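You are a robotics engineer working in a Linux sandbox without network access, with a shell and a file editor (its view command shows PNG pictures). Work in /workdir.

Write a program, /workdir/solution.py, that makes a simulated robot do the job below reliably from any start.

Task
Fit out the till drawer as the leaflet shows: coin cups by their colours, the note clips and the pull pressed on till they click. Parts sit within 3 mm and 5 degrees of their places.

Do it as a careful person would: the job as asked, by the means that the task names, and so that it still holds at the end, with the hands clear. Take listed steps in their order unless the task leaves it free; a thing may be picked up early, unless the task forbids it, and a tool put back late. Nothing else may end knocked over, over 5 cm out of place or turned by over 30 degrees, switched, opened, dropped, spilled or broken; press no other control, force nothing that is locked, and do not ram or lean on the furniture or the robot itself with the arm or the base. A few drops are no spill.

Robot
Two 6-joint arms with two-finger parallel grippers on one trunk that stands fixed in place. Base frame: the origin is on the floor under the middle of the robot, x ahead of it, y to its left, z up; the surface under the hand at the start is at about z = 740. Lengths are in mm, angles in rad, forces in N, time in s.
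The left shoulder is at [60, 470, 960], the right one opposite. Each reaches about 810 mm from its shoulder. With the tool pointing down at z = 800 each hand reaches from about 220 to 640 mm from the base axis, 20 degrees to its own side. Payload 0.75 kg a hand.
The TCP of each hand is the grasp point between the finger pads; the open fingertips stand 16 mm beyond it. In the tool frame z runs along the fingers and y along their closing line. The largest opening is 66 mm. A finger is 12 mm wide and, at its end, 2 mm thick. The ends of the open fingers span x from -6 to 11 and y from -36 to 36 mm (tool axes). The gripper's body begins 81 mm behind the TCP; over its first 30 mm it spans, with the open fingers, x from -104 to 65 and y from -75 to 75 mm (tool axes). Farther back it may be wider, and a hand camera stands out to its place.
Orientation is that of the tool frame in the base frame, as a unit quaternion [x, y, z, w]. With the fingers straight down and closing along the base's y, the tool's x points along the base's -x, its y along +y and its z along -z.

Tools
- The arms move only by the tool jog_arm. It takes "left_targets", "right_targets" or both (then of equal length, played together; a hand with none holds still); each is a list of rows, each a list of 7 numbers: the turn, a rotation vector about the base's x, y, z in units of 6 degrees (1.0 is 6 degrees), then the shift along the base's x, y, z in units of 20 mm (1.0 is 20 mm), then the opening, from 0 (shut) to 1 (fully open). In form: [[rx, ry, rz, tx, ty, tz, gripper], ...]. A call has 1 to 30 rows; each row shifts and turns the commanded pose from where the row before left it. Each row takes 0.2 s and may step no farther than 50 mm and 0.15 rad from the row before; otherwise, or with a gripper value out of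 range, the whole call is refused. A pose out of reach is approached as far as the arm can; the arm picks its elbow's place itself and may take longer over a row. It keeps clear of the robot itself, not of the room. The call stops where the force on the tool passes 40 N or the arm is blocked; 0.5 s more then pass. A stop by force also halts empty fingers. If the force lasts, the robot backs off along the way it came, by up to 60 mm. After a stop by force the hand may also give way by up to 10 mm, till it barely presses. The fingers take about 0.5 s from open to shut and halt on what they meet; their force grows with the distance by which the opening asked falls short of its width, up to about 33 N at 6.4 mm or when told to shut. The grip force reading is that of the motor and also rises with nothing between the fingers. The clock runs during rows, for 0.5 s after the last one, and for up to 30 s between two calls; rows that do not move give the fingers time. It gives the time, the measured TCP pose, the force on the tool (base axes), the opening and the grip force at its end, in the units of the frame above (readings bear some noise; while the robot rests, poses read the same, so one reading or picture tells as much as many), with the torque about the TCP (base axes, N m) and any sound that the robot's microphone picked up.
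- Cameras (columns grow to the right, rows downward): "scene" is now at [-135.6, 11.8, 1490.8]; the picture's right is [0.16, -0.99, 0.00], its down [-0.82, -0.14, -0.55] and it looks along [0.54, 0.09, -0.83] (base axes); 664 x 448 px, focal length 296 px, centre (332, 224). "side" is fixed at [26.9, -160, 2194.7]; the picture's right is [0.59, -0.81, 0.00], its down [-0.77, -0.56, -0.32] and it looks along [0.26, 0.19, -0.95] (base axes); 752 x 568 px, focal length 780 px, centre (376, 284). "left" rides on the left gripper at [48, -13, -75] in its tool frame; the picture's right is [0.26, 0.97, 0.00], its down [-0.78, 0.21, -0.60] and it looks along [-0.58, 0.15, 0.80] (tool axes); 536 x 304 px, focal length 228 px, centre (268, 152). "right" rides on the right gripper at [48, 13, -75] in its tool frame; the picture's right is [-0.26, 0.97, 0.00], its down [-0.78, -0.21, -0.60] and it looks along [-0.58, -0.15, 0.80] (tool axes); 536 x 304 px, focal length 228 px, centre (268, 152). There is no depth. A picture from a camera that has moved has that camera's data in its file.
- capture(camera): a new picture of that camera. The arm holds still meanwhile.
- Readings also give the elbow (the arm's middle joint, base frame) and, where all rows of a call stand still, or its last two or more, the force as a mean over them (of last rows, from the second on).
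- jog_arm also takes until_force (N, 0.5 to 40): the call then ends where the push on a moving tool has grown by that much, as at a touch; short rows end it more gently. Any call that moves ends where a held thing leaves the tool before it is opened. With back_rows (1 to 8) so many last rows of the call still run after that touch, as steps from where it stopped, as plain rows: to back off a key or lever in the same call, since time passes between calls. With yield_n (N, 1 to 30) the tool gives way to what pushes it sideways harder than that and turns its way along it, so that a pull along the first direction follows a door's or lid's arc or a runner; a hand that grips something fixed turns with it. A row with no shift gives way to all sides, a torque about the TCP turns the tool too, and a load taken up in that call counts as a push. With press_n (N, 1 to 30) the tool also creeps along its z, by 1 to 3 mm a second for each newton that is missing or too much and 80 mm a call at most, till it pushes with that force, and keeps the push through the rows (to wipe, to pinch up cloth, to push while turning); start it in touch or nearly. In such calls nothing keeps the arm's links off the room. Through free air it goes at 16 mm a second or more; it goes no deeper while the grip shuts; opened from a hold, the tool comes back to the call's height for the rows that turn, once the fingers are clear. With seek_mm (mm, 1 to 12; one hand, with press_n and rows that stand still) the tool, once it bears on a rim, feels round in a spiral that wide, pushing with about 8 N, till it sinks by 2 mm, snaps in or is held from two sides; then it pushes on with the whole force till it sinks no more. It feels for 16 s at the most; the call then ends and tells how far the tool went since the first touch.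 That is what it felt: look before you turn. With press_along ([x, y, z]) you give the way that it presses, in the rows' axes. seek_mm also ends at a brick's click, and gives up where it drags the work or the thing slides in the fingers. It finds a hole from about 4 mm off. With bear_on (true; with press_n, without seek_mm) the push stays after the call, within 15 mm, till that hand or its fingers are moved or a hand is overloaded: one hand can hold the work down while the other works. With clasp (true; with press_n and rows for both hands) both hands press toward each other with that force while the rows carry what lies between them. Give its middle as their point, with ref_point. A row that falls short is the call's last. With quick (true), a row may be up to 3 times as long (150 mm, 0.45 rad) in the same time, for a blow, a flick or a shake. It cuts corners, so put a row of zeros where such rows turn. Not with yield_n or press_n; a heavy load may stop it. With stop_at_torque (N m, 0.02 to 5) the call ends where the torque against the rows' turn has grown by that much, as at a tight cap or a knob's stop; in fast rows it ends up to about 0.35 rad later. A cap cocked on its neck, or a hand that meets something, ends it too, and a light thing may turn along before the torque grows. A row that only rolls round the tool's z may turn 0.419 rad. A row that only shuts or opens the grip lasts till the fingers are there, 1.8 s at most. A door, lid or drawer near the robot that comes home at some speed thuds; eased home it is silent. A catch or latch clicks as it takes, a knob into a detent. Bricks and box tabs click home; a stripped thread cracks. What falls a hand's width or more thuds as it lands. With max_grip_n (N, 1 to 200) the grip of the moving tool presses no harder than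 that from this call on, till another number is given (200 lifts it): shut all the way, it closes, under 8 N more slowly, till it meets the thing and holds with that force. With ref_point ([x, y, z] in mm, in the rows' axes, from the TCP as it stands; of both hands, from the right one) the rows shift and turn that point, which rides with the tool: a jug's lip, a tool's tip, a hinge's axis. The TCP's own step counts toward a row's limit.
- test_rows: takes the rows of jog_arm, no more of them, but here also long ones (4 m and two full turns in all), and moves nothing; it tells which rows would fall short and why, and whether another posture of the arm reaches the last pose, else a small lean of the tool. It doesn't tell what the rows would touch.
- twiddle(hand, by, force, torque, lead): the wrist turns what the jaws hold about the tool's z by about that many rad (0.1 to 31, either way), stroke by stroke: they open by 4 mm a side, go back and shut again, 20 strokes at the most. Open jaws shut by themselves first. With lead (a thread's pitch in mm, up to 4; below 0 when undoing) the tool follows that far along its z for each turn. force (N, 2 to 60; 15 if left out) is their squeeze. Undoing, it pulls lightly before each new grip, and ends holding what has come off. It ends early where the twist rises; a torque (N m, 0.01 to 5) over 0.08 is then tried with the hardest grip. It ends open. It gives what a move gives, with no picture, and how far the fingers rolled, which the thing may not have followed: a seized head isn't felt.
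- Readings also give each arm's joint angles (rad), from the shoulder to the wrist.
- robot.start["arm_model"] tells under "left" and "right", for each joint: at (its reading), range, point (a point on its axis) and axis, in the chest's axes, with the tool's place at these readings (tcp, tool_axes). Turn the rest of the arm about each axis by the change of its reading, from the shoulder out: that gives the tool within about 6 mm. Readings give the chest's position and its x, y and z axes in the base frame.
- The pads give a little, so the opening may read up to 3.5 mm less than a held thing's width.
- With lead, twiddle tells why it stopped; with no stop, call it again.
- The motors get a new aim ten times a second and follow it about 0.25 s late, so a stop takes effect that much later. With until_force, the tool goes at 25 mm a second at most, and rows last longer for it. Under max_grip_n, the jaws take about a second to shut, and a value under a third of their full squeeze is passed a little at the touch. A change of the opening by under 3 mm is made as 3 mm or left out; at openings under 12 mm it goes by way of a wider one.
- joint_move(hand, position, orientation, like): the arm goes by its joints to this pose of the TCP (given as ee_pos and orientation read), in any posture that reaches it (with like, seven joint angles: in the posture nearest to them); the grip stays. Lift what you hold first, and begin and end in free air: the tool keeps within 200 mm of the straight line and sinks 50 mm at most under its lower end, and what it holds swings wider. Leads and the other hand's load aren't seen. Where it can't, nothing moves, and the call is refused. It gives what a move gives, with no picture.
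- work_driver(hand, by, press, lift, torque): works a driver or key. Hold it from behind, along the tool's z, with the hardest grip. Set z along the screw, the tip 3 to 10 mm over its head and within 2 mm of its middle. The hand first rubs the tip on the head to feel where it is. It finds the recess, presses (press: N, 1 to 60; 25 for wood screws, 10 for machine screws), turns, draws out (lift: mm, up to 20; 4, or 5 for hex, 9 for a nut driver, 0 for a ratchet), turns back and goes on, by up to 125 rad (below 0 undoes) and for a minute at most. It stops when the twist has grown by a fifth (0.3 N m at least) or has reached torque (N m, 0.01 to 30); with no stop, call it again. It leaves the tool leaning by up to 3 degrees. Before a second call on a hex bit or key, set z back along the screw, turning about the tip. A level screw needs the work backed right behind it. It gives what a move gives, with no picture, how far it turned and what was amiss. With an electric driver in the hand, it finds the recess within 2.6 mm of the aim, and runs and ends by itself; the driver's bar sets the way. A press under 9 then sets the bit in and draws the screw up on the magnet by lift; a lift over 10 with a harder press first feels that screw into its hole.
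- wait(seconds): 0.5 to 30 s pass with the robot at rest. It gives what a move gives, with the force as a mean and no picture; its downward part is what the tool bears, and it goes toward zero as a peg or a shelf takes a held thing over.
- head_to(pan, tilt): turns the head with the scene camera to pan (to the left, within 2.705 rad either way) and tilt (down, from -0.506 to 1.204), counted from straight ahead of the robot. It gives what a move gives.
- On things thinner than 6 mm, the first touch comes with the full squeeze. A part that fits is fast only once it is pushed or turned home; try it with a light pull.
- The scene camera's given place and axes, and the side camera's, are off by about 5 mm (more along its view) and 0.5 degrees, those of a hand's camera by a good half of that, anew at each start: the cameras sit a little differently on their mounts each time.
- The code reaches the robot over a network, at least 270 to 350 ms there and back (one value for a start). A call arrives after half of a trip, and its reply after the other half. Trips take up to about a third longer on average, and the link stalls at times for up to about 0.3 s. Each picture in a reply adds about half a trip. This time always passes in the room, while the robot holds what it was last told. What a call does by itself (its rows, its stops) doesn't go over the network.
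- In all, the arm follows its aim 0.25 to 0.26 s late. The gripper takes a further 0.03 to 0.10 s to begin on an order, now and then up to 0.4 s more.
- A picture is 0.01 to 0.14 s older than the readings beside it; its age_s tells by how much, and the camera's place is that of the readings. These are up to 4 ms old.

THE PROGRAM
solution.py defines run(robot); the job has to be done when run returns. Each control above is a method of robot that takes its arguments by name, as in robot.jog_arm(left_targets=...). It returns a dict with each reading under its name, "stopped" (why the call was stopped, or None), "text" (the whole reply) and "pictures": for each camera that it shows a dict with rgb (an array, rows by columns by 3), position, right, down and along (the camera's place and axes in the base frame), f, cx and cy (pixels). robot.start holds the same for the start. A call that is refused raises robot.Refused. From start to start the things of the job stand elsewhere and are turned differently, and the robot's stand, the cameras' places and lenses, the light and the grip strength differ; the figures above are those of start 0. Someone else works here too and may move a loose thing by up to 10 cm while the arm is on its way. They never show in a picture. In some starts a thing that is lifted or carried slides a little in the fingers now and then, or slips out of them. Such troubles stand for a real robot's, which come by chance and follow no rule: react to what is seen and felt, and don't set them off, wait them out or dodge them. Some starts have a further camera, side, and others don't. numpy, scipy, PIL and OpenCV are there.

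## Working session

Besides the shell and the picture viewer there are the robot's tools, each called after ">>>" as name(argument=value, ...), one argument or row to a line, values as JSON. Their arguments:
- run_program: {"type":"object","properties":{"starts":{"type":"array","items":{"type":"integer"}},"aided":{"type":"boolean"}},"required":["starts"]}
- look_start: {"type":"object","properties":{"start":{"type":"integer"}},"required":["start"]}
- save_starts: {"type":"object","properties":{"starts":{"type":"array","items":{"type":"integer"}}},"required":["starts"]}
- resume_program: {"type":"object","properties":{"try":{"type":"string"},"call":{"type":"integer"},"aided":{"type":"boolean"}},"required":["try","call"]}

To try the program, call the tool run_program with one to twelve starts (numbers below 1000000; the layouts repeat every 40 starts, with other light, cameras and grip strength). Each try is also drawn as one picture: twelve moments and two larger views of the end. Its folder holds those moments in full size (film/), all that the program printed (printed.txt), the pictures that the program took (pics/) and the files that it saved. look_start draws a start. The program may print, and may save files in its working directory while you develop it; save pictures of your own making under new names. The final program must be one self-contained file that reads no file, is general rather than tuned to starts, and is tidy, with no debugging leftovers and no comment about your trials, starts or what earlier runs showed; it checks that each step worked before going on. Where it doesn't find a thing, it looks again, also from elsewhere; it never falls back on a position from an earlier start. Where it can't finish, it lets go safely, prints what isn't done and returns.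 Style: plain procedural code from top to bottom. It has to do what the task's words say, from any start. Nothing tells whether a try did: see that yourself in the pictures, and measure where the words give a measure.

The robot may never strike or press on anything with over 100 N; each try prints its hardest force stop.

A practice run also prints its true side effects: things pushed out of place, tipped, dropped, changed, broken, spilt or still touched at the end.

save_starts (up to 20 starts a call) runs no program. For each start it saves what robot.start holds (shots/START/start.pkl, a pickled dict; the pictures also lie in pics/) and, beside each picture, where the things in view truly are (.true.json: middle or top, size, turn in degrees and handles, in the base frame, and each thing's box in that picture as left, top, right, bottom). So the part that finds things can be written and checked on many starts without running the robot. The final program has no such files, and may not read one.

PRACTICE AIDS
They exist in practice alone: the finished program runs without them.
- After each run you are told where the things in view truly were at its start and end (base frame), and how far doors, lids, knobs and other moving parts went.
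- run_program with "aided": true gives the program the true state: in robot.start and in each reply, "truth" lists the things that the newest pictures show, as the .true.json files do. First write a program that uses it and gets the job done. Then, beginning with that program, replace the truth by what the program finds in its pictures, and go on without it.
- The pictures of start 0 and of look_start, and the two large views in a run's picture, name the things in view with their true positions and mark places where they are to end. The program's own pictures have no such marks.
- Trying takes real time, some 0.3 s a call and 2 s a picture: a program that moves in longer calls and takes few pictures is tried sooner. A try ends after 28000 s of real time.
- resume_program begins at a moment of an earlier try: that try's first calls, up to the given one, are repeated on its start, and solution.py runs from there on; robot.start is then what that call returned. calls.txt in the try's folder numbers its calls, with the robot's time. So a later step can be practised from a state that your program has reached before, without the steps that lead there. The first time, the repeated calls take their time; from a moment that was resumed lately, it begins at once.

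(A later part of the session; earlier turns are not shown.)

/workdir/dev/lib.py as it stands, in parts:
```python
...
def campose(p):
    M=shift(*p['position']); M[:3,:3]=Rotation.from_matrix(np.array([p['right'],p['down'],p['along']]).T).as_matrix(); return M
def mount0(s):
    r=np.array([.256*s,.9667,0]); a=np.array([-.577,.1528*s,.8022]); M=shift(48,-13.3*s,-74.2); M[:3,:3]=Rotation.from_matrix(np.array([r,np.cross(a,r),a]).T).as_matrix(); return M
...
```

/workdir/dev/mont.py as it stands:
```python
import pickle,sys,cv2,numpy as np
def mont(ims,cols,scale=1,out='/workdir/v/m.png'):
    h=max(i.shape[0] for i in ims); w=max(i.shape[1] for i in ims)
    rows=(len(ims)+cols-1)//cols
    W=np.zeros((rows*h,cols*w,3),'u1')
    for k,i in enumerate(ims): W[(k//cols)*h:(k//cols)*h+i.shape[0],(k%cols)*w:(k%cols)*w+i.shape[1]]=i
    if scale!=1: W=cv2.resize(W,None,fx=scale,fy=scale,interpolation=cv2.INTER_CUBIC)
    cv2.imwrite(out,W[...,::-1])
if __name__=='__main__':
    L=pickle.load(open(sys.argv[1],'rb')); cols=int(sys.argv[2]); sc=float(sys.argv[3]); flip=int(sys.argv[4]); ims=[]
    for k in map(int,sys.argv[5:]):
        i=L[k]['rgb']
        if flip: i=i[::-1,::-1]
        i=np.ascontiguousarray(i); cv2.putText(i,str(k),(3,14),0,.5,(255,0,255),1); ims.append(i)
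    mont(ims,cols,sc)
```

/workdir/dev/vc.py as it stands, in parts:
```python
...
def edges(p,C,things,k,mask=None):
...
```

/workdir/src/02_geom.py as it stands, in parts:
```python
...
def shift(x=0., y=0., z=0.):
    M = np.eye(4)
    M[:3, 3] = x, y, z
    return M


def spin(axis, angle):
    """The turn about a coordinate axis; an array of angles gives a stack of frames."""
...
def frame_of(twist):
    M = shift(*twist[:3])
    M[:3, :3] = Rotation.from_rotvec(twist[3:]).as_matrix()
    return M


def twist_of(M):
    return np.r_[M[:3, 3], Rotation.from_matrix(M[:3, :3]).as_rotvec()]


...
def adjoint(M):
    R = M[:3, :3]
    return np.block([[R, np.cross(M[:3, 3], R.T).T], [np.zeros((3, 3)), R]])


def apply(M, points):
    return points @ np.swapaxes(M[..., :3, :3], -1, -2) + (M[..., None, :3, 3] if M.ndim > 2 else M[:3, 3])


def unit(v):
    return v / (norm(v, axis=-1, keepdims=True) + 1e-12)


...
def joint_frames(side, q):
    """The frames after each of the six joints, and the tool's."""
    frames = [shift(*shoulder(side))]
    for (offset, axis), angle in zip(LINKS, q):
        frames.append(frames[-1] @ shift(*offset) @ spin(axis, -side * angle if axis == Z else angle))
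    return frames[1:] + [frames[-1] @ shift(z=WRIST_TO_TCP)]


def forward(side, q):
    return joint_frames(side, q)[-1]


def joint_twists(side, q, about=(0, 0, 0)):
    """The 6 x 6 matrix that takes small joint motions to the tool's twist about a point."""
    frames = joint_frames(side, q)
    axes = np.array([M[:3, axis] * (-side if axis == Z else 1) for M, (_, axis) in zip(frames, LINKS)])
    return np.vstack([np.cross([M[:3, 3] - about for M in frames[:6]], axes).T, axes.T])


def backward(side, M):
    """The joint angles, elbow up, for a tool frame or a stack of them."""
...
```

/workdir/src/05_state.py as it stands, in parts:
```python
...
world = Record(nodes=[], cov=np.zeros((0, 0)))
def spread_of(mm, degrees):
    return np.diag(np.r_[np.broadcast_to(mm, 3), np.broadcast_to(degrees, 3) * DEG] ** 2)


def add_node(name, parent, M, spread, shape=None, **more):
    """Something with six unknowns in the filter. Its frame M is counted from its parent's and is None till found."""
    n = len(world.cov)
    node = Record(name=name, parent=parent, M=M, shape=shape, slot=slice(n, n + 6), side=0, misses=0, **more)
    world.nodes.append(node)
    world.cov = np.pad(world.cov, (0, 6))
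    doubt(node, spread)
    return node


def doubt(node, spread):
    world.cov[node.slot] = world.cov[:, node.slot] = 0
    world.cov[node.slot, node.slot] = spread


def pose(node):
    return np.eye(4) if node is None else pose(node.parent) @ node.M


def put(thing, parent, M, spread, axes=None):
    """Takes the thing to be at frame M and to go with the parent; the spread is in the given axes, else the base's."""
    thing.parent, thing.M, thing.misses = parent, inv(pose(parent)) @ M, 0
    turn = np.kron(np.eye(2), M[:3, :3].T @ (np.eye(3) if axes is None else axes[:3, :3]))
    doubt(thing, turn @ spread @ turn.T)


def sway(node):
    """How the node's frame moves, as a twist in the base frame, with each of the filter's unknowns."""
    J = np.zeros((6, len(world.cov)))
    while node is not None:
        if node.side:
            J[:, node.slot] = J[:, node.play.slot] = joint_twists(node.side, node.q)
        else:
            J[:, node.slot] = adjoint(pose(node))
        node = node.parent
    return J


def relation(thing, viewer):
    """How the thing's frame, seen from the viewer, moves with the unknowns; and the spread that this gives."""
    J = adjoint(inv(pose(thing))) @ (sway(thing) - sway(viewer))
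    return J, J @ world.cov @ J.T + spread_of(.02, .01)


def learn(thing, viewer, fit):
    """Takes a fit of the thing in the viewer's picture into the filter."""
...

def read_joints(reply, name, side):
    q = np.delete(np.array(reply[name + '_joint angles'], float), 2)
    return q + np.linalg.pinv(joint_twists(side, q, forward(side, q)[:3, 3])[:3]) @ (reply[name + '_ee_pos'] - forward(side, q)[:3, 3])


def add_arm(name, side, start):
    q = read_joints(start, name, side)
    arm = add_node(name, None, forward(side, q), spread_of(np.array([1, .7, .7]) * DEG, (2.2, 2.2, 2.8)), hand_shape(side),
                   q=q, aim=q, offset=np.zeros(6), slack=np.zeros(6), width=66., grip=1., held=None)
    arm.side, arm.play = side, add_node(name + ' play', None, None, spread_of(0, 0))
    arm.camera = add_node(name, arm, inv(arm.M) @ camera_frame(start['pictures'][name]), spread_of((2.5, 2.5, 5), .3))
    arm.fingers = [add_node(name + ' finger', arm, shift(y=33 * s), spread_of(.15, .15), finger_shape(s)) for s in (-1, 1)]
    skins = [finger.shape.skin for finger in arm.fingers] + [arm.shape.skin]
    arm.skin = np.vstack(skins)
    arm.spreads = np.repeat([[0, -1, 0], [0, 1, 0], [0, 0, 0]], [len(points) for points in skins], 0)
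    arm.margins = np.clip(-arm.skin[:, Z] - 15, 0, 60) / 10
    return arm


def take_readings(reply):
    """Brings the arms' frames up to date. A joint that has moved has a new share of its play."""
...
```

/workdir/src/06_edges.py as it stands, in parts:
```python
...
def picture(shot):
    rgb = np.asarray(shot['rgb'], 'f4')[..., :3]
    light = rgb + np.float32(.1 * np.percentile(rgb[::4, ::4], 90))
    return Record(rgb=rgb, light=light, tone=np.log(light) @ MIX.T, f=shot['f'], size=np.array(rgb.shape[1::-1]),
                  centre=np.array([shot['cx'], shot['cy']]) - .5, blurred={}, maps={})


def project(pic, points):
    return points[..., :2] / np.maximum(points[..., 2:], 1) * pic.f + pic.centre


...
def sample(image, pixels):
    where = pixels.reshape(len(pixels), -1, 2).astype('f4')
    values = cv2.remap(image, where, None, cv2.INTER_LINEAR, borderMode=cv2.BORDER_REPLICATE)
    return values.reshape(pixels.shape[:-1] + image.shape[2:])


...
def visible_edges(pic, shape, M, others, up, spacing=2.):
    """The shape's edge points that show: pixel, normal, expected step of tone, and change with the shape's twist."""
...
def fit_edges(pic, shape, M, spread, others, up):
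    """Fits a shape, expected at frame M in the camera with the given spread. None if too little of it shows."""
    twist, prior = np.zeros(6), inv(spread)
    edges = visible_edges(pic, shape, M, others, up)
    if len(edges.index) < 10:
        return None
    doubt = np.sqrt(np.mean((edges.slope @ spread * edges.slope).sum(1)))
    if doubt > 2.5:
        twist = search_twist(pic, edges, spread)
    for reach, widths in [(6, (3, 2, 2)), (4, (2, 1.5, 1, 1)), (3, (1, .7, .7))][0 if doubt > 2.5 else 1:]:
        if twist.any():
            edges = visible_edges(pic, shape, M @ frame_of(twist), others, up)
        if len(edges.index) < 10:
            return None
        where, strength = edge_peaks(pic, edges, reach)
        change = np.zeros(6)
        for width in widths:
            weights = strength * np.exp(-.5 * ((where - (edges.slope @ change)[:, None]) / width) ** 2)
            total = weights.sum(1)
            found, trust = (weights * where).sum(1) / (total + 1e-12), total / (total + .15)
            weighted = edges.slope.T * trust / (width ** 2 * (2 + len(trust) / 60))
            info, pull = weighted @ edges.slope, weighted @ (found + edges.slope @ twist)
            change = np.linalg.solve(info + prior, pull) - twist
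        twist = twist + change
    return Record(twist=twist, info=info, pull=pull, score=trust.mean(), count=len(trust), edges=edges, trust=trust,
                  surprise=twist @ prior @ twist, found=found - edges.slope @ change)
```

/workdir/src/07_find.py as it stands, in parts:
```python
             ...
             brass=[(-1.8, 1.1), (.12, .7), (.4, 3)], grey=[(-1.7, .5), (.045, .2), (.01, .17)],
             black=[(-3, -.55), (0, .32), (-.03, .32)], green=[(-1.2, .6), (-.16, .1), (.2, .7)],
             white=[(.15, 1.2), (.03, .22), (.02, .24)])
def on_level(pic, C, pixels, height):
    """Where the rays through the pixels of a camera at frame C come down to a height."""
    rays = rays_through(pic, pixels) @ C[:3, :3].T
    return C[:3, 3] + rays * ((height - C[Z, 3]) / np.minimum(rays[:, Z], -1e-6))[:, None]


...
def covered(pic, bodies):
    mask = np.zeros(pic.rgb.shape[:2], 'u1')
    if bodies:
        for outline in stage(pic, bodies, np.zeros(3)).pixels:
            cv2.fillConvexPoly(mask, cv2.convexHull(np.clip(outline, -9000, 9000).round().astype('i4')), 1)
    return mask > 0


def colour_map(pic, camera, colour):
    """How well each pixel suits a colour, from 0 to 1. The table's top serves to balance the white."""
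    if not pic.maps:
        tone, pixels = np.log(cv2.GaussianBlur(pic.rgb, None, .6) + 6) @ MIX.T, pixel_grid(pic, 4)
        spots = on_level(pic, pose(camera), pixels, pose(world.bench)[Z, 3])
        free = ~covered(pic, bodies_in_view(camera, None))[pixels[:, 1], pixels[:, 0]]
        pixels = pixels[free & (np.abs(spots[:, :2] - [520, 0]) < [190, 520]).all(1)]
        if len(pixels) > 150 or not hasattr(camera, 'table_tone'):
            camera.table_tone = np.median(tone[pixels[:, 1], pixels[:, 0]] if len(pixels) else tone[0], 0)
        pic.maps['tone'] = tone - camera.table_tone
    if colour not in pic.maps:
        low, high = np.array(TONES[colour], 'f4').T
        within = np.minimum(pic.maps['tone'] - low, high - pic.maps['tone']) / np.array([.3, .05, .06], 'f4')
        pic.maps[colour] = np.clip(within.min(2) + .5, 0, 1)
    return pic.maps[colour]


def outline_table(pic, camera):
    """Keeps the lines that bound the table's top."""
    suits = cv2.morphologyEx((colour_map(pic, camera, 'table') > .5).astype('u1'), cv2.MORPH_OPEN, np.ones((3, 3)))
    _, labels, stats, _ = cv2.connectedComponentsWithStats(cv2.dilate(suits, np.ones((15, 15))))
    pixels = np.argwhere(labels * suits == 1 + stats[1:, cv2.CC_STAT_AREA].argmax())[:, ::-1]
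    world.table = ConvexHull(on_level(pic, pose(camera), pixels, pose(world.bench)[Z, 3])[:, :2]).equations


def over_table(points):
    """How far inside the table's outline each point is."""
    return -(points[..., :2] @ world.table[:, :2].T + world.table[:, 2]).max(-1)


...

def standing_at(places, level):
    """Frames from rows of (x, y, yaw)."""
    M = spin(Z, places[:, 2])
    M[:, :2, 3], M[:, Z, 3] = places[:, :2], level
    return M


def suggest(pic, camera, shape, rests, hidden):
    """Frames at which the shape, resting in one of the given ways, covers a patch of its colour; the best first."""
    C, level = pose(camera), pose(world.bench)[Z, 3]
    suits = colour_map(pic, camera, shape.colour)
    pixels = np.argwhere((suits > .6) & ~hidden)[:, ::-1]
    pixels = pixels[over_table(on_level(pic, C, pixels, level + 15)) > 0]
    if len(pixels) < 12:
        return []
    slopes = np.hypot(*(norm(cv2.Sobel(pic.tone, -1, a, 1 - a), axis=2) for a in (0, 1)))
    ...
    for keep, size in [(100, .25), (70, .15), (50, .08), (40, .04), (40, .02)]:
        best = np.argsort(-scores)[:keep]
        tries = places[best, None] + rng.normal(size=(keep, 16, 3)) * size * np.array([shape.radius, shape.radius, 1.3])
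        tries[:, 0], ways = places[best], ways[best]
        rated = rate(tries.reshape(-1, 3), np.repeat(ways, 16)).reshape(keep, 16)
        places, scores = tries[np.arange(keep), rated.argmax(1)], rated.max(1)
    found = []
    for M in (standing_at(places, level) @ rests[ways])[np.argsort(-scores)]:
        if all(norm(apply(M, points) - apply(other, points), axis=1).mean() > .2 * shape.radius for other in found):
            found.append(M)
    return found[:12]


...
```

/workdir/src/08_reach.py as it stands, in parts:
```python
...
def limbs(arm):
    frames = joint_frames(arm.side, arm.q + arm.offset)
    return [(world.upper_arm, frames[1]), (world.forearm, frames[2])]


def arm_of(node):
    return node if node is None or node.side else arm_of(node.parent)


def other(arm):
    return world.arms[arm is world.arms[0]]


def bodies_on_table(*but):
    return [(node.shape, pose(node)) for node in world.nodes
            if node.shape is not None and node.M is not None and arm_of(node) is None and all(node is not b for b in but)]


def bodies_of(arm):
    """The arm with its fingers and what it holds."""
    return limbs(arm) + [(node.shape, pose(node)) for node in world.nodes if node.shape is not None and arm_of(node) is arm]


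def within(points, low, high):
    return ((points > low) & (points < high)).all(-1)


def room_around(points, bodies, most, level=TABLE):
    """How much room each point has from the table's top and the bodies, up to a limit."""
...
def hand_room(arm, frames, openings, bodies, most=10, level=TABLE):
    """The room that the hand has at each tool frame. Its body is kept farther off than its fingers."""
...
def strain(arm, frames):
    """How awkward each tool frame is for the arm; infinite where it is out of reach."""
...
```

```bash
cd /workdir; ls runs/008_start61/pics | head -5; python3 - <<'E'
p='src/05_state.py'; s=open(p).read()
a=s.index('def put('); b=s.index('def sway(')
s=s[:a]+'''def loosen(thing, spread, about=None):
    """Adds doubt about the thing's place, counted in the given frame, else in the base's axes at the thing."""
    M = pose(thing)
    turn = adjoint(inv(M) @ (shift(*M[:3, 3]) if about is None else about))
    world.cov[thing.slot, thing.slot] += turn @ spread @ turn.T


def put(thing, parent, M, spread, about=None):
    """Takes the thing to be at frame M and to go with the parent from now on."""
    thing.parent, thing.M = parent, inv(pose(parent)) @ M
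    doubt(thing, 0)
    loosen(thing, spread, about)


'''+s[b:]
s=s.replace("side=0, misses=0, **more","side=0, **more")
s=s.replace("q=q, aim=q, offset","q=q, offset").replace("grip=1., held=None)","opening=66., held=None, parked=False)")
s=s.replace("spread_of((2.5, 2.5, 5), .3))\n","spread_of((2.5, 2.5, 5), .3))\n    arm.camera.pic = picture(start['pictures'][name])\n")
open(p,'w').write(s)
p='src/06_edges.py'; s=open(p).read()
a=s.index('    return Record(twist=twist, info')
s=s[:a]+'''    ways = unit(edges.slope[:, :3])
    shares = np.linalg.solve(ways.T @ ways + 5 * np.eye(3), ways.T * trust @ ways + 5 * trust.mean() * np.eye(3))
    return Record(twist=twist, info=info, pull=pull, score=trust.mean(), count=len(trust), edges=edges, trust=trust,
                  surprise=twist @ prior @ twist, weakest=np.linalg.eigvals(shares).real.min())


def in_line_with(shape, M, bodies):
    """Those bodies that may hide the shape or stand behind it."""
    def cone(shape, M):
        middle = apply(M, shape.middle)
        return unit(middle), np.pi if norm(middle) < shape.radius else np.arcsin(shape.radius / norm(middle))
    axis, width = cone(shape, M)
    cones = [cone(*body) for body in bodies]
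    return [body for body, (a, w) in zip(bodies, cones) if np.arccos(np.clip(a @ axis, -1, 1)) < w + width + .1]


def bodies_in_view(camera, but=None):
    """All known bodies as (shape, frame in the camera)."""
    bodies = [(node.shape, pose(node)) for node in world.nodes
              if node.shape is not None and node.M is not None and node is not but and node is not camera.parent]
    bodies += [body for arm in world.arms if arm is not camera.parent for body in limbs(arm)]
    view = inv(pose(camera))
    return [(shape, view @ M) for shape, M in bodies]


def match(camera, thing, M=None, spread=None):
    """Fits the thing in the camera's last picture, from where it is expected or from frame M on."""
    view = inv(pose(camera))
    M = view @ (pose(thing) if M is None else M)
    others = in_line_with(thing.shape, M, bodies_in_view(camera, thing))
    return fit_edges(camera.pic, thing.shape, M, relation(thing, camera)[1] if spread is None else spread, others, view[:3, Z])
'''
open(p,'w').write(s)
p='src/07_find.py'; s=open(p).read()
s=s.replace("black=[(-3, -.55), (0, .32), (-.03, .32)]","black=[(-3, -.15), (.02, .32), (-.03, .32)]")
s=s.replace("pose(world.bench)[Z, 3]","TABLE").replace("bodies_in_view(camera, None)","bodies_in_view(camera)")
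s=s.replace("def colour_map(pic, camera, colour):","def colour_map(camera, colour):").replace('''white."""
    if not pic.maps''','''white."""
    pic = camera.pic
    if not pic.maps''').replace("colour_map(pic, camera,","colour_map(camera,")
s=s.replace("def outline_table(pic, camera)","def outline_table(camera)").replace("ConvexHull(on_level(pic,","ConvexHull(on_level(camera.pic,")
s=s.replace('''def standing_at(places, level):
    """Frames from rows of (x, y, yaw)."""
    M = spin(Z, places[:, 2])
    M[:, :2, 3], M[:, Z, 3] = places[:, :2], level
    return M''','''def standing_at(spots):
    """Frames from rows of (x, y, yaw), on the box's floor where that is under them, else on the table."""
    M = spin(Z, spots[:, 2])
    M[:, :2, 3], M[:, Z, 3] = spots[:, :2], TABLE
    if world.box.M is not None:
        M[:, Z, 3] += FLOOR * in_box(M[:, :3, 3])
    return M


def in_box(points):
    return within(apply(inv(pose(world.box)), points)[..., :2], world.box.shape.low[:2], world.box.shape.high[:2])''')
a=s.index('def suggest(')
s=s[:a]+'''def suggest(camera, shape, rests):
    """Frames at which the shape, resting in one of the given ways, covers a patch of its colour; the best first."""
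    pic, C, suits = camera.pic, pose(camera), colour_map(camera, shape.colour)
    hidden = covered(pic, [body for body in bodies_in_view(camera) if body[0] is not world.box.shape or not world.begun])
    pixels = np.argwhere((suits > .6) & ~hidden)[:, ::-1]
    pixels = pixels[over_table(on_level(pic, C, pixels, TABLE + 15)) > 0]
    if len(pixels) < 12:
        return []
    slopes = np.hypot(*(norm(cv2.Sobel(pic.tone, -1, a, 1 - a), axis=2) for a in (0, 1)))
    layers = np.dstack([np.where(hidden, .3, suits), np.where(hidden, .2, np.minimum(slopes / 1.2, 1))]).astype('f4')
    layers[[0, -1]] = layers[:, [0, -1]] = .2
    pick = rng.permutation(len(shape.points))[:70]
    points = shape.points[pick]
    probes = np.vstack([shape.inner[pick], points + (2 + 2.5 * (C[Z, 3] - TABLE) / pic.f) * shape.outward[pick], points])

    def rate(spots, ways):
        seen = sample(layers, project(pic, apply(inv(C) @ standing_at(spots) @ rests[ways], probes)))
        inner, outer, edge = np.split(seen, 3, 1)
        return inner[..., 0].mean(1) - .7 * outer[..., 0].mean(1) + .6 * edge[..., 1].mean(1)

    count = 3000
    ways, yaws = rng.integers(len(rests), size=count), rng.uniform(-np.pi, np.pi, count)
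    anchors = apply(spin(Z, yaws) @ rests[ways], points[rng.integers(len(points), size=count), None])[:, 0]
    spots = np.c_[(on_level(pic, C, pixels[rng.integers(len(pixels), size=count)], TABLE + anchors[:, Z]) - anchors)[:, :2], yaws]
    scores = rate(spots, ways)
    for keep, size in [(100, .25), (70, .15), (50, .08), (40, .04), (40, .02)]:
        best = np.argsort(-scores)[:keep]
        tries = spots[best, None] + rng.normal(size=(keep, 16, 3)) * size * np.array([shape.radius, shape.radius, 1.3])
        tries[:, 0], ways = spots[best], ways[best]
        rated = rate(tries.reshape(-1, 3), np.repeat(ways, 16)).reshape(keep, 16)
        spots, scores = tries[np.arange(keep), rated.argmax(1)], rated.max(1)
    found = []
    for M in (standing_at(spots) @ rests[ways])[np.argsort(-scores)]:
        if all(norm(apply(M, points) - apply(other, points), axis=1).mean() > .2 * shape.radius for other in found):
            found.append(M)
    return [M for M in found if over_table(apply(M, shape.middle)) > 10][:12]


def judge(camera, thing, M):
    """Fits the thing from frame M on. Gives how sure it is that the thing is there, and the fitted frame."""
    turn = np.kron(np.eye(2), M[:3, :3].T)
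    fit = match(camera, thing, M, turn @ thing.kind.leeway @ turn.T)
    if fit is None:
        return 0, M
    M = M @ frame_of(fit.twist)
    inner = project(camera.pic, apply(inv(pose(camera)) @ M, thing.shape.inner)[fit.edges.index])
    suits = sample(colour_map(camera, thing.shape.colour), inner).mean()
    return fit.score * min(1, .3 + suits) * fit.count / (fit.count + 8), M
'''
s=s.replace("for other in found","for known in found").replace("apply(other, points)","apply(known, points)")
open(p,'w').write(s)
p='src/08_reach.py'; s=open(p).read()
s=s.replace("frames = joint_frames(arm.side, arm.q + arm.offset)","frames = joint_frames(arm.side, backward(arm.side, arm.M))")
s+='''

def arm_room(arm, path, most=25):
    """The room that the whole arm and what it holds have at each row of joint angles."""
    frames = joint_frames(arm.side, path.T)
    bodies = bodies_on_table() + bodies_of(other(arm))
    room = hand_room(arm, frames[-1], max(arm.opening, arm.width), bodies, most)
    carried = [(frames[1], world.upper_arm.skin), (frames[2], world.forearm.skin)]
    if arm.held:
        carried.append((frames[-1] @ arm.held.M, arm.held.shape.skin))
    points = np.concatenate([apply(M, skin) for M, skin in carried], 1)
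    return np.minimum(room, room_around(points, bodies, most).min(1))


def imagine(arm, M=None):
    """Lets the arm stand at a tool frame for the sake of planning, or puts it back where it is."""
    arm.M = forward(arm.side, arm.q + arm.offset + arm.slack) if M is None else M
'''
open(p,'w').write(s)
p='src/05_state.py'; s=open(p).read()
s=s.replace("joint_twists(node.side, node.q)\n","joint_twists(node.side, backward(node.side, node.M))\n")
open(p,'w').write(s)
E
cat > src/09_move.py <<'E'
# ---------------------------------------------------------------- moving the arms

FRICTION = np.array([5, 10.5, 9, 3.5, 3.5, 6.5]) / 1000


class Trouble(Exception):
    """Something did not go as it should."""


def send(arm, rows, **options):
    reply = world.robot.jog_arm(**{arm.name + '_targets': rows}, **options)
    dev_reply(arm, rows, reply)  # dev
    take_readings(reply)
    world.clicks += 'click' in reply['text']
    if reply['stopped']:
        arm.want, arm.way, arm.aim, arm.synced = arm.q, np.zeros(6), arm.q + arm.sag, False
    if arm.held and arm.width < arm.held.width - 1.5:
        lose(arm.held)
        raise Trouble('a part slipped out of the fingers')
    if reply['stopped']:
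        raise Trouble(reply['stopped'])


def lose(thing):
    """Forgets where a thing is."""
    thing.last, arm = pose(thing), arm_of(thing)
    thing.parent, thing.M = None, None
    if arm:
        arm.held = None


def jog(arm, path, touching=False, **options):
    """Leads the joints through a path. Their aims run ahead by what friction and weight take from them."""
    aims, rows = [arm.aim], []
    for q in path - arm.offset - arm.slack:
        arm.way, arm.want = np.clip(arm.way + (q - arm.want) / .0005, -1, 1), q
        aims.append(q + arm.sag + FRICTION * arm.way)
    frames = forward(arm.side, np.transpose(aims))
    for twist in map(gap, frames, frames[1:]):
        count = int(max(norm(twist[:3]) / 49, norm(twist[3:]) / .148)) + 1
        rows += count * [[*twist[3:] / count / (6 * DEG), *twist[:3] / count / 20, arm.opening / 66]]
    arm.aim, arm.parked = aims[-1], False
    for k in range(0, len(rows), 30):
        send(arm, rows[k:k + 30], **options)
    dev_jog(arm, touching)  # dev
    if not touching:
        arm.want, arm.sag = arm.q, arm.aim - arm.q - FRICTION * arm.way


def set_fingers(arm, opening, **options):
    arm.opening = min(opening, 66.)
    send(arm, [[0] * 6 + [arm.opening / 66]], **options)


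def paced(side, path, pace):
    """Cuts a path into rows of about that many mm, with a gentle start and end."""
    frames = forward(side, path.T)
    done = np.cumsum([0] + [max(norm(twist[:3]), 300 * norm(twist[3:]), 1e-6) for twist in map(gap, frames, frames[1:])])
    steps = np.r_[.5, np.ones(int(done[-1] / pace)), .5]
    return np.transpose([np.interp(np.cumsum(steps) / steps.sum() * done[-1], done, q) for q in path.T])


def between(start, goal, count=12):
    twist, shares = gap(start, goal), np.linspace(0, 1, count)[:, None]
    frames = np.tile(start, (count, 1, 1))
    frames[:, :3, :3] = Rotation.from_rotvec(shares * twist[3:]).as_matrix() @ start[:3, :3]
    frames[:, :3, 3] += shares * twist[:3]
    return frames


def wanted(arm):
    """The tool frame that was last asked for; in free air, the one that was reached."""
    return forward(arm.side, arm.want + arm.offset + arm.slack)


def slide(arm, M, pace=12, **options):
    """Leads the tool straight to a frame."""
    path = backward(arm.side, between(wanted(arm), M))
    if np.abs(np.diff(path, axis=0)).max() > .4:
        raise Trouble('the wrist would have to turn over')
    jog(arm, paced(arm.side, np.clip(path, JOINT_LOW - .1, JOINT_HIGH + .1), pace), **options)


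def lift(arm, height=HOVER, **options):
    slide(arm, shift(z=height) @ arm.M, 15, **options)


def route(arm, goal):
    """A path of the joints that keeps clear of everything."""
    start = backward(arm.side, arm.M)
    ends = arm_room(arm, np.array([start, goal]))
    for attempt in range(60):
        stops = [start, goal]
        if attempt:
            rise = shift(*rng.normal(size=2) * 2 * attempt, rng.uniform(15, 40 + 12 * min(attempt, 16)))
            first, last = (backward(arm.side, rise @ forward(arm.side, q)) for q in stops)
            middle = (first + last) / 2 + rng.normal(size=6) * min(.015 * attempt, .5)
            stops[1:1] = np.clip([first, middle, last], np.maximum(JOINT_LOW, [-9, -9, .65, -9, -9, -9]), JOINT_HIGH)
        path = np.vstack([np.linspace(a, b, 10) for a, b in zip(stops, stops[1:])])
        probes = paced(arm.side, path, 25)
        ahead = 25 * np.arange(len(probes))
        needed = np.minimum(20, np.minimum(ends[0] + .1 * ahead, ends[1] + .1 * ahead[::-1]) - 2)
        if (arm_room(arm, probes) > needed).all():
            return path
    raise Trouble('no clear way for the %s arm' % arm.name)


def travel(arm, M):
    if not arm.synced:
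        joint_move(arm, forward(arm.side, arm.q + arm.sag * [0, 1, 1, 0, 0, 0]))
    jog(arm, paced(arm.side, route(arm, backward(arm.side, M)), 32 if arm.held else 42))


def joint_move(arm, M):
    """After this, the aim that the motors follow is known."""
    arm.aim, before = backward(arm.side, M), arm.q
    take_readings(world.robot.joint_move(hand=arm.name, position=M[:3, 3].tolist(), like=np.insert(arm.aim, 2, 0).tolist(),
                                         orientation=Rotation.from_matrix(M[:3, :3]).as_quat().tolist()))
    arm.want, arm.way, arm.synced = arm.q, np.clip((arm.q - before) / .005, -1, 1), True
    arm.sag = arm.aim - arm.q - FRICTION * arm.way


def parking(arm):
    return shift(330, 560 * arm.side, 1000) @ spin(Z, 30 * DEG * arm.side) @ spin(Y, np.pi)


def park(arm):
    if not arm.parked:
        travel(arm, parking(arm))
        arm.parked = True
E
cat > src/10_look.py <<'E'
# ---------------------------------------------------------------- looking for things and at things

def snap(camera):
    reply = world.robot.capture(camera=camera.name)
    take_readings(reply)
    camera.pic = picture(reply['pictures'][camera.name])
    dev_snap(camera, reply)  # dev
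    return reply['pictures'][camera.name]


def good(fit):
    return fit is not None and fit.score > .42 and fit.weakest > .3 and fit.surprise < 40 and fit.count > 16


def leeway(thing):
    """How a thing may have shifted unseen: a spread, and the frame that it is counted in."""
    arm = arm_of(thing)
    if arm:
        return spread_of((7, .2, 7), (.3, 8, .3)), arm.M @ shift(*PAD)
    return thing.kind.leeway, None


def follow(camera, thing):
    """Learns the thing's place from the last picture. True if it is seen, False if it is gone, None if that can't be told."""
    fit = match(camera, thing)
    if fit is None:
        return None
    dev_fit(camera, thing, fit)  # dev
    if not good(fit) or fit.weakest < .5 or fit.surprise > 20:
        kept = world.cov.copy()
        loosen(thing, *leeway(thing))
        wider = max((match(camera, thing) for _ in range(2)), key=lambda found: good(found) and found.weakest)
        dev_fit(camera, thing, wider, 'wider')  # dev
        if good(wider) and (not good(fit) or wider.weakest > fit.weakest + .08):
            fit = wider
        else:
            world.cov = kept
    if good(fit):
        learn(thing, camera, fit)
        return True
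    return False if fit.count > 30 else None


def check_way_round(camera, thing):
    """Weighs the thing's frame against those that look much the same, by the edges in which they differ."""
    exact, leads = spread_of(.05, .02), [np.inf]
    for turn in thing.kind.unlike:
        fits = [match(camera, thing, pose(thing) @ T, exact) for T in (np.eye(4), turn)]
        if None in fits:
            return
        apart = norm(fits[0].edges.pixels[:, None] - fits[1].edges.pixels, axis=2) > 2.5
        leads.append((fits[0].trust - .35)[apart.all(1)].sum() - (fits[1].trust - .35)[apart.all(0)].sum())
    thing.certainty += min(leads)
    dev_note('  way round', thing.name, np.round(leads[1:], 1), round(thing.certainty, 1))  # dev
    if thing.certainty < 0:
        turn = thing.kind.unlike[np.argmin(leads) - 1]
        change = np.eye(len(world.cov))
        change[thing.slot, thing.slot] = adjoint(inv(turn))
        thing.M, thing.certainty, world.cov = thing.M @ turn, -thing.certainty / 2, change @ world.cov @ change.T


def look(camera, *things):
    """Takes a picture and follows the box and the things in it. Tells whether the last of them is seen."""
    snap(camera)
    arm, seen = camera.parent, None
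    if arm and arm.width > 65 and arm.finger_looks < 8:
        arm.finger_looks += 1
        for finger in arm.fingers:
            fit = match(camera, finger)
            dev_fit(camera, finger, fit)  # dev
            if good(fit):
                learn(finger, camera, fit)
    for thing in [world.box] * (world.box.M is not None and all(thing is not world.box for thing in things)) + list(things):
        seen = thing.seen = follow(camera, thing)
        if seen and arm and thing.certainty < 6:
            check_way_round(camera, thing)
    dev_done(camera)  # dev
    return seen


def detect(camera, things):
    """Looks in the last picture for those of the things whose place isn't known."""
    failed = []
    for thing in things:
        if thing.M is not None or thing.name in failed:
            continue
        kind = thing.kind
        rests = np.array(kind.homes + kind.rests[:None if world.begun else kind.usual])
        score, M = max((judge(camera, thing, M) for M in suggest(camera, kind.shape, rests)), key=lambda found: found[0], default=(0, None))
        dev_note('  detect', camera.name, thing.name, round(score, 2), None if M is None else M[:3, 3].round())  # dev
        if score > (.42 if camera.parent else .36):
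            put(thing, None, M, kind.leeway + spread_of((6, 6, 0), (0, 0, 1)))
            thing.certainty, thing.seen = 0, follow(camera, thing)
            if not thing.seen:
                lose(thing)
        if thing.M is None:
            failed.append(thing.name)
    dev_done(camera)  # dev


def view_gain(camera, things):
    """How much a picture would tell about the things."""
    view, gain = inv(pose(camera)), 0
    for thing in things:
        M = view @ pose(thing)
        others = in_line_with(thing.shape, M, bodies_in_view(camera, thing))
        slope = visible_edges(camera.pic, thing.shape, M, others, view[:3, Z]).slope
        info = slope.T @ slope / (4 + len(slope) / 30) * (len(slope) > 25)
        gain += np.linalg.slogdet(np.eye(6) + info @ (relation(thing, camera)[1] + spread_of(.3, .2)))[1]
    return gain


def views_of(arm, target, distance):
    """Tool frames from which the hand's camera looks down at a point, and their costs; the cheapest first."""
    count = 2500
    turns = rng.uniform(-np.pi, np.pi, (2, count))
    frames = spin(Z, turns[0]) @ spin(Y, np.pi - rng.uniform(0, 1.1, count)) @ spin(Z, turns[1])
    spots = apply(arm.camera.M, rng.uniform([-.4, -.3, 1], [.4, .15, 1], (count, 3)) * rng.uniform(.8, 1.3, (count, 1)) * distance)
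    rays = unit(apply(frames, (spots - arm.camera.M[:3, 3])[:, None])[:, 0])
    frames[:, :3, 3] = target - apply(frames, spots[:, None])[:, 0]
    away = np.abs(backward(arm.side, frames) - arm.q).max(1)
    costs = np.where(rays[:, Z] < -.45, .4 * strain(arm, frames) + .7 * away + 2 * rays[:, Z], np.inf)
    best = np.argsort(costs)[:min(120, (costs < np.inf).sum())]
    best = best[rng.random(len(best)) < 25 / (25 + np.arange(len(best)))]
    return frames[best], costs[best]


def go_and_see(target, things=(), arms=None, distance=170, margin=22):
    """Brings the camera of a free hand to where it sees the most of the things. Gives that camera."""
    choices = []
    for arm in arms or [arm for arm in world.arms if not arm.held]:
        frames, costs = views_of(arm, target, distance)
        if len(frames) == 0:
            continue
        arm.opening, was = 66., arm.opening
        clear = arm_room(arm, backward(arm.side, frames), margin + 1) > margin
        arm.opening = was
        for M, cost in list(zip(frames[clear], costs[clear]))[:14]:
            imagine(arm, M)
            choices.append((cost + arm.parked - view_gain(arm.camera, things), arm, M))
        imagine(arm)
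    if not choices:
        if distance > 330:
            raise Trouble('no place to look from')
        return go_and_see(target, things, arms, 1.3 * distance, margin)
    _, arm, M = min(choices, key=lambda choice: choice[0])
    if not other(arm).held:
        park(other(arm))
    arm.opening = 66.
    travel(arm, M)
    return arm.camera


def inspect(thing, *also):
    """Looks at a thing from a good place."""
    camera = go_and_see(apply(pose(thing), thing.shape.middle), [thing], distance=130 + .4 * thing.shape.radius)
    return look(camera, *also, thing)


def loose_parts():
    return [part for part in world.parts if part.M is not None and part.parent is None]


def search(things):
    """Finds the things whose place isn't known: with the head's camera, then with the hands' all over the table."""
    for arm in world.arms:
        if not arm.held:
            park(arm)
    look(world.scene)
    detect(world.scene, [thing for thing in things if thing.kind.plain])
    missing = {thing.name: thing.kind for thing in things if thing.M is None}
    hints = [suggest(world.scene, kind.shape, np.array(kind.homes + kind.rests)) for kind in missing.values()]
    spots = [frames[k][:3, 3] for k in range(6) for frames in hints if k < len(frames)]
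    spots += [np.array([x, y, TABLE]) for y in range(540, -541, -180) for x in (280, 460, 640)]
    visited = []
    for spot in spots:
        if all(thing.M is not None for thing in things):
            return
        if over_table(spot) > 0 and all(norm(spot - known) > 70 for known in visited):
            visited.append(spot)
            camera = go_and_see(spot, distance=230, margin=40)
            review(camera)
            detect(camera, things)


def review(camera):
    """Takes a picture and checks all the loose parts that it shows."""
    parts = loose_parts()
    look(camera, *parts)
    for part in parts:
        if part.seen is False:
            lose(part)
E
```

```text
000_left.json
000_left.png
000_right.json
000_right.png
000_scene.json
```

>>> run_program(
  starts=[41],
  aided=true,
)

```text
start 41: the program crashed; ended at 8 s after 4 calls; force stops 0; side effects: none; picture: runs/010_start41/film.png
truly, at the start (base frame, mm): till drawer box middle [406.0, 37.0, 767.0], turned -88.0 degrees; long divider middle [387.0, -195.0, 757.0], turned 1.0 degrees; long divider middle [387.0, -233.0, 757.0], turned 1.0 degrees; short divider middle [388.0, -271.0, 757.0], turned 1.0 degrees; short divider middle [388.0, -309.0, 757.0], turned 1.0 degrees; short divider middle [388.0, -347.0, 757.0], turned 1.0 degrees; oak front middle [386.0, -152.0, 767.0], turned -179.0 degrees; coin cup middle [356.0, 401.0, 760.0], turned -90.0 degrees; coin cup middle [313.0, 547.0, 760.0], turned -91.0 degrees; coin cup middle [317.0, 236.0, 760.0], turned -119.0 degrees; coin cup middle [250.0, 338.0, 760.0], turned -85.0 degrees; coin cup middle [451.0, 401.0, 760.0], turned 163.0 degrees; coin cup middle [287.0, 444.0, 760.0], turned -100.0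 degrees; coin cup middle [238.0, 277.0, 760.0], turned 67.0 degrees; coin cup middle [327.0, 315.0, 760.0], turned -153.0 degrees; brass pull middle [248.0, 71.0, 748.0], turned -97.0 degrees
truly, at the end (base frame, mm): till drawer box middle [406.0, 37.0, 767.0], turned -88.0 degrees; long divider middle [387.0, -195.0, 757.0], turned 1.0 degrees; long divider middle [387.0, -233.0, 757.0], turned 1.0 degrees; short divider middle [388.0, -271.0, 757.0], turned 1.0 degrees; short divider middle [388.0, -309.0, 757.0], turned 1.0 degrees; short divider middle [388.0, -347.0, 757.0], turned 1.0 degrees; oak front middle [386.0, -152.0, 767.0], turned -179.0 degrees; coin cup middle [356.0, 401.0, 760.0], turned -90.0 degrees; coin cup middle [313.0, 547.0, 760.0], turned -91.0 degrees; coin cup middle [317.0, 236.0, 760.0], turned -119.0 degrees; coin cup middle [250.0, 338.0, 760.0], turned -85.0 degrees; coin cup middle [451.0, 401.0, 760.0], turned 163.0 degrees; coin cup middle [287.0, 444.0, 760.0], turned -100.0 degrees; coin cup middle [238.0, 277.0, 760.0], turned 67.0 degrees; coin cup middle [327.0, 315.0, 760.0], turned -153.0 degrees; brass pull middle [248.0, 71.0, 748.0], turned -97.0 degrees
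Traceback (most recent call last):
  File "solution.py", line 1576, in run
    set_up(robot)
    ~~~~~~^^^^^^^
  File "solution.py", line 1525, in set_up
    world.scene.M = camera_frame(snap(world.scene))
                                 ~~~~^^^^^^^^^^^^^
  File "solution.py", line 934, in snap
    take_readings(reply)
    ~~~~~~~~~~~~~^^^^^^^
  File "solution.py", line 410, in take_readings
    q, arm.width = read_joints(reply, arm.name, arm.side), reply[arm.name + '_width']
                   ~~~~~~~~~~~^^^^^^^^^^^^^^^^^^^^^^^^^^^
  File "solution.py", line 388, in read_joints
    q = np.delete(np.array(reply[name + '_joint angles'], float), 2)
                           ~~~~~^^^^^^^^^^^^^^^^^^^^^^^^
KeyError: 'left_joint angles'
```

```bash
cd /workdir/dev; cat > t21.py <<'E'
from lib import *
L=pickle.load(open('../runs/009_start42/log.pkl','rb'))
for p in L[1:22:2]:
    s=1 if p['cam']=='left' else -1; q=read_joints(p['state'],p['cam'],s)
    print(np.round(twist_of(inv(mount0(s))@inv(forward(s,q))@campose(p))*[1,1,1,57.3,57.3,57.3],2),p['right'],p['position'],p['state'][p['cam']+'_joint angles'][:2])
E
python3 t21.py 2>&1 | tail -12; wc -l ../src/*
```

```text
[-0.19 -1.    0.12  0.01  0.12 -0.09] [0.33 0.94 0.01] [281.4 222.3 999.4] [0.775, 0.159]
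[ 0.19 -1.42 -0.18  0.03 -0.13  0.01] [ 0.99  0.17 -0.02] [386.6 221.6 947.2] [0.728, 0.445]
[ 0.06 -1.31 -0.36  0.03 -0.01 -0.  ] [ 0.51 -0.78  0.35] [439.3 195.7 960.2] [0.757, 0.326]
[-0.69 -0.77  0.21 -0.16 -0.   -0.04] [-0.25  0.97  0.08] [ 389.2  315.6 1006.5] [0.332, 0.339]
[-0.31 -0.77  0.38 -0.11  0.11 -0.03] [-0.24  0.97  0.07] [ 416.   462.5 1006.5] [-0.014, 0.347]
[-0.18  0.3   0.59 -0.01  0.07 -0.05] [-0.34  0.94 -0.01] [ 282.6 -221.   998.7] [0.778, 0.164]
[-0.2   0.63  0.01  0.1   0.15 -0.07] [-0.99  0.17  0.01] [ 387.  -220.7  946.8] [0.726, 0.447]
[-0.11  0.17 -0.21 -0.12  0.05 -0.22] [-0.5  -0.79 -0.35] [ 440.3 -193.7  961.7] [0.757, 0.33]
[ 0.21  1.3   0.38 -0.1   0.16 -0.18] [ 0.24  0.97 -0.08] [ 389.6 -319.2 1009.2] [0.326, 0.33]
[ 0.07  1.63  1.06 -0.06  0.08 -0.06] [ 0.24  0.97 -0.07] [ 419.4 -466.  1009.3] [-0.021, 0.349]
   20 ../src/01_head.py
   87 ../src/02_geom.py
  104 ../src/03_solid.py
   84 ../src/04_shapes.py
  114 ../src/05_state.py
  156 ../src/06_edges.py
  126 ../src/07_find.py
   89 ../src/08_reach.py
  130 ../src/09_move.py
  192 ../src/10_look.py
   74 ../src/11_kinds.py
  102 ../src/12_plan.py
  130 ../src/13_handle.py
   70 ../src/14_seat.py
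   75 ../src/15_job.py
 1553 total
```

```bash
cd /workdir; python3 - <<'E'
p='src/05_state.py'; s=open(p).read()
a=s.index('def read_joints'); b=s.index('def add_arm')
s=s[:a]+'''def sharpen(side, q, point, place):
    """The joint angles next to q that bring a point of the tool to the place read for it."""
    near = apply(forward(side, q), point)
    return q + np.linalg.pinv(joint_twists(side, q, near)[:3]) @ (place - near)


def read_joints(reply, name, side):
    return sharpen(side, np.delete(np.array(reply[name + '_joint angles'], float), 2), np.zeros(3), reply[name + '_ee_pos'])


'''+s[b:]
s=s.replace("spread_of((2.5, 2.5, 5), .3))\n    arm.camera.pic = picture(start['pictures'][name])","spread_of((2.5, 2.5, 5), .4))\n    arm.camera.pic, arm.lens = picture(start['pictures'][name]), arm.camera.M[:3, 3].copy()")
open(p,'w').write(s)
p='src/10_look.py'; s=open(p).read()
a=s.index('def snap'); b=s.index('def good')
s=s[:a]+'''def snap(camera):
    reply = world.robot.capture(camera=camera.name)
    shot, arm = reply['pictures'][camera.name], camera.parent
    camera.pic = picture(shot)
    dev_snap(camera, reply)  # dev
    if arm:
        dev_note('    crept', norm(apply(forward(arm.side, arm.q), arm.lens) - shot['position']))  # dev
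        arm.q = sharpen(arm.side, arm.q, arm.lens, shot['position'])
        imagine(arm)
    return shot


'''+s[b:]
open(p,'w').write(s)
E
sed -i "s/if odd or r\['stopped'\]: dev_note('  reply', name, r\['stopped'\], odd)/if odd or r.get('stopped'): dev_note('  reply', name, r.get('stopped'), odd)/" dev/hooks.py
python3 dev/build.py '{"steps":[0,1,2]}'
```

```text
1649 lines
```

>>> run_program(
  starts=[41],
  aided=true,
)

```text
start 41: the program ran to its end; ended at 441 s after 251 calls; force stops 0; side effects: none; picture: runs/011_start41/film.png
truly, at the start (base frame, mm): till drawer box middle [406.0, 37.0, 767.0], turned -88.0 degrees; long divider middle [387.0, -195.0, 757.0], turned 1.0 degrees; long divider middle [387.0, -233.0, 757.0], turned 1.0 degrees; short divider middle [388.0, -271.0, 757.0], turned 1.0 degrees; short divider middle [388.0, -309.0, 757.0], turned 1.0 degrees; short divider middle [388.0, -347.0, 757.0], turned 1.0 degrees; oak front middle [386.0, -152.0, 767.0], turned -179.0 degrees; coin cup middle [356.0, 401.0, 760.0], turned -90.0 degrees; coin cup middle [313.0, 547.0, 760.0], turned -91.0 degrees; coin cup middle [317.0, 236.0, 760.0], turned -119.0 degrees; coin cup middle [250.0, 338.0, 760.0], turned -85.0 degrees; coin cup middle [451.0, 401.0, 760.0], turned 163.0 degrees; coin cup middle [287.0, 444.0, 760.0], turned -100.0 degrees; coin cup middle [238.0, 277.0, 760.0], turned 67.0 degrees; coin cup middle [327.0, 315.0, 760.0], turned -153.0 degrees; brass pull middle [248.0, 71.0, 748.0], turned -97.0 degrees
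truly, at the end (base frame, mm): till drawer box middle [388.0, 41.0, 767.0], turned -86.0 degrees; long divider middle [348.0, 110.0, 771.0], turned -176.0 degrees; long divider middle [308.0, 35.0, 761.0], turned 94.0 degrees; short divider middle [388.0, -271.0, 757.0], turned 1.0 degrees; short divider middle [388.0, -309.0, 757.0], turned 1.0 degrees; short divider middle [388.0, -347.0, 757.0], turned 1.0 degrees; oak front middle [386.0, -152.0, 767.0], turned -179.0 degrees; coin cup middle [356.0, 401.0, 760.0], turned -90.0 degrees; coin cup middle [313.0, 547.0, 760.0], turned -91.0 degrees; coin cup middle [317.0, 236.0, 760.0], turned -119.0 degrees; coin cup middle [250.0, 338.0, 760.0], turned -85.0 degrees; coin cup middle [451.0, 401.0, 760.0], turned 163.0 degrees; coin cup middle [287.0, 444.0, 760.0], turned -100.0 degrees; coin cup middle [238.0, 277.0, 760.0], turned 67.0 degrees; coin cup middle [327.0, 315.0, 760.0], turned -153.0 degrees; brass pull middle [248.0, 71.0, 748.0], turned -97.0 degrees
short divider: the short divider is not where it was
short divider: the short divider is not where it was
short divider: the short divider is not where it was
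```

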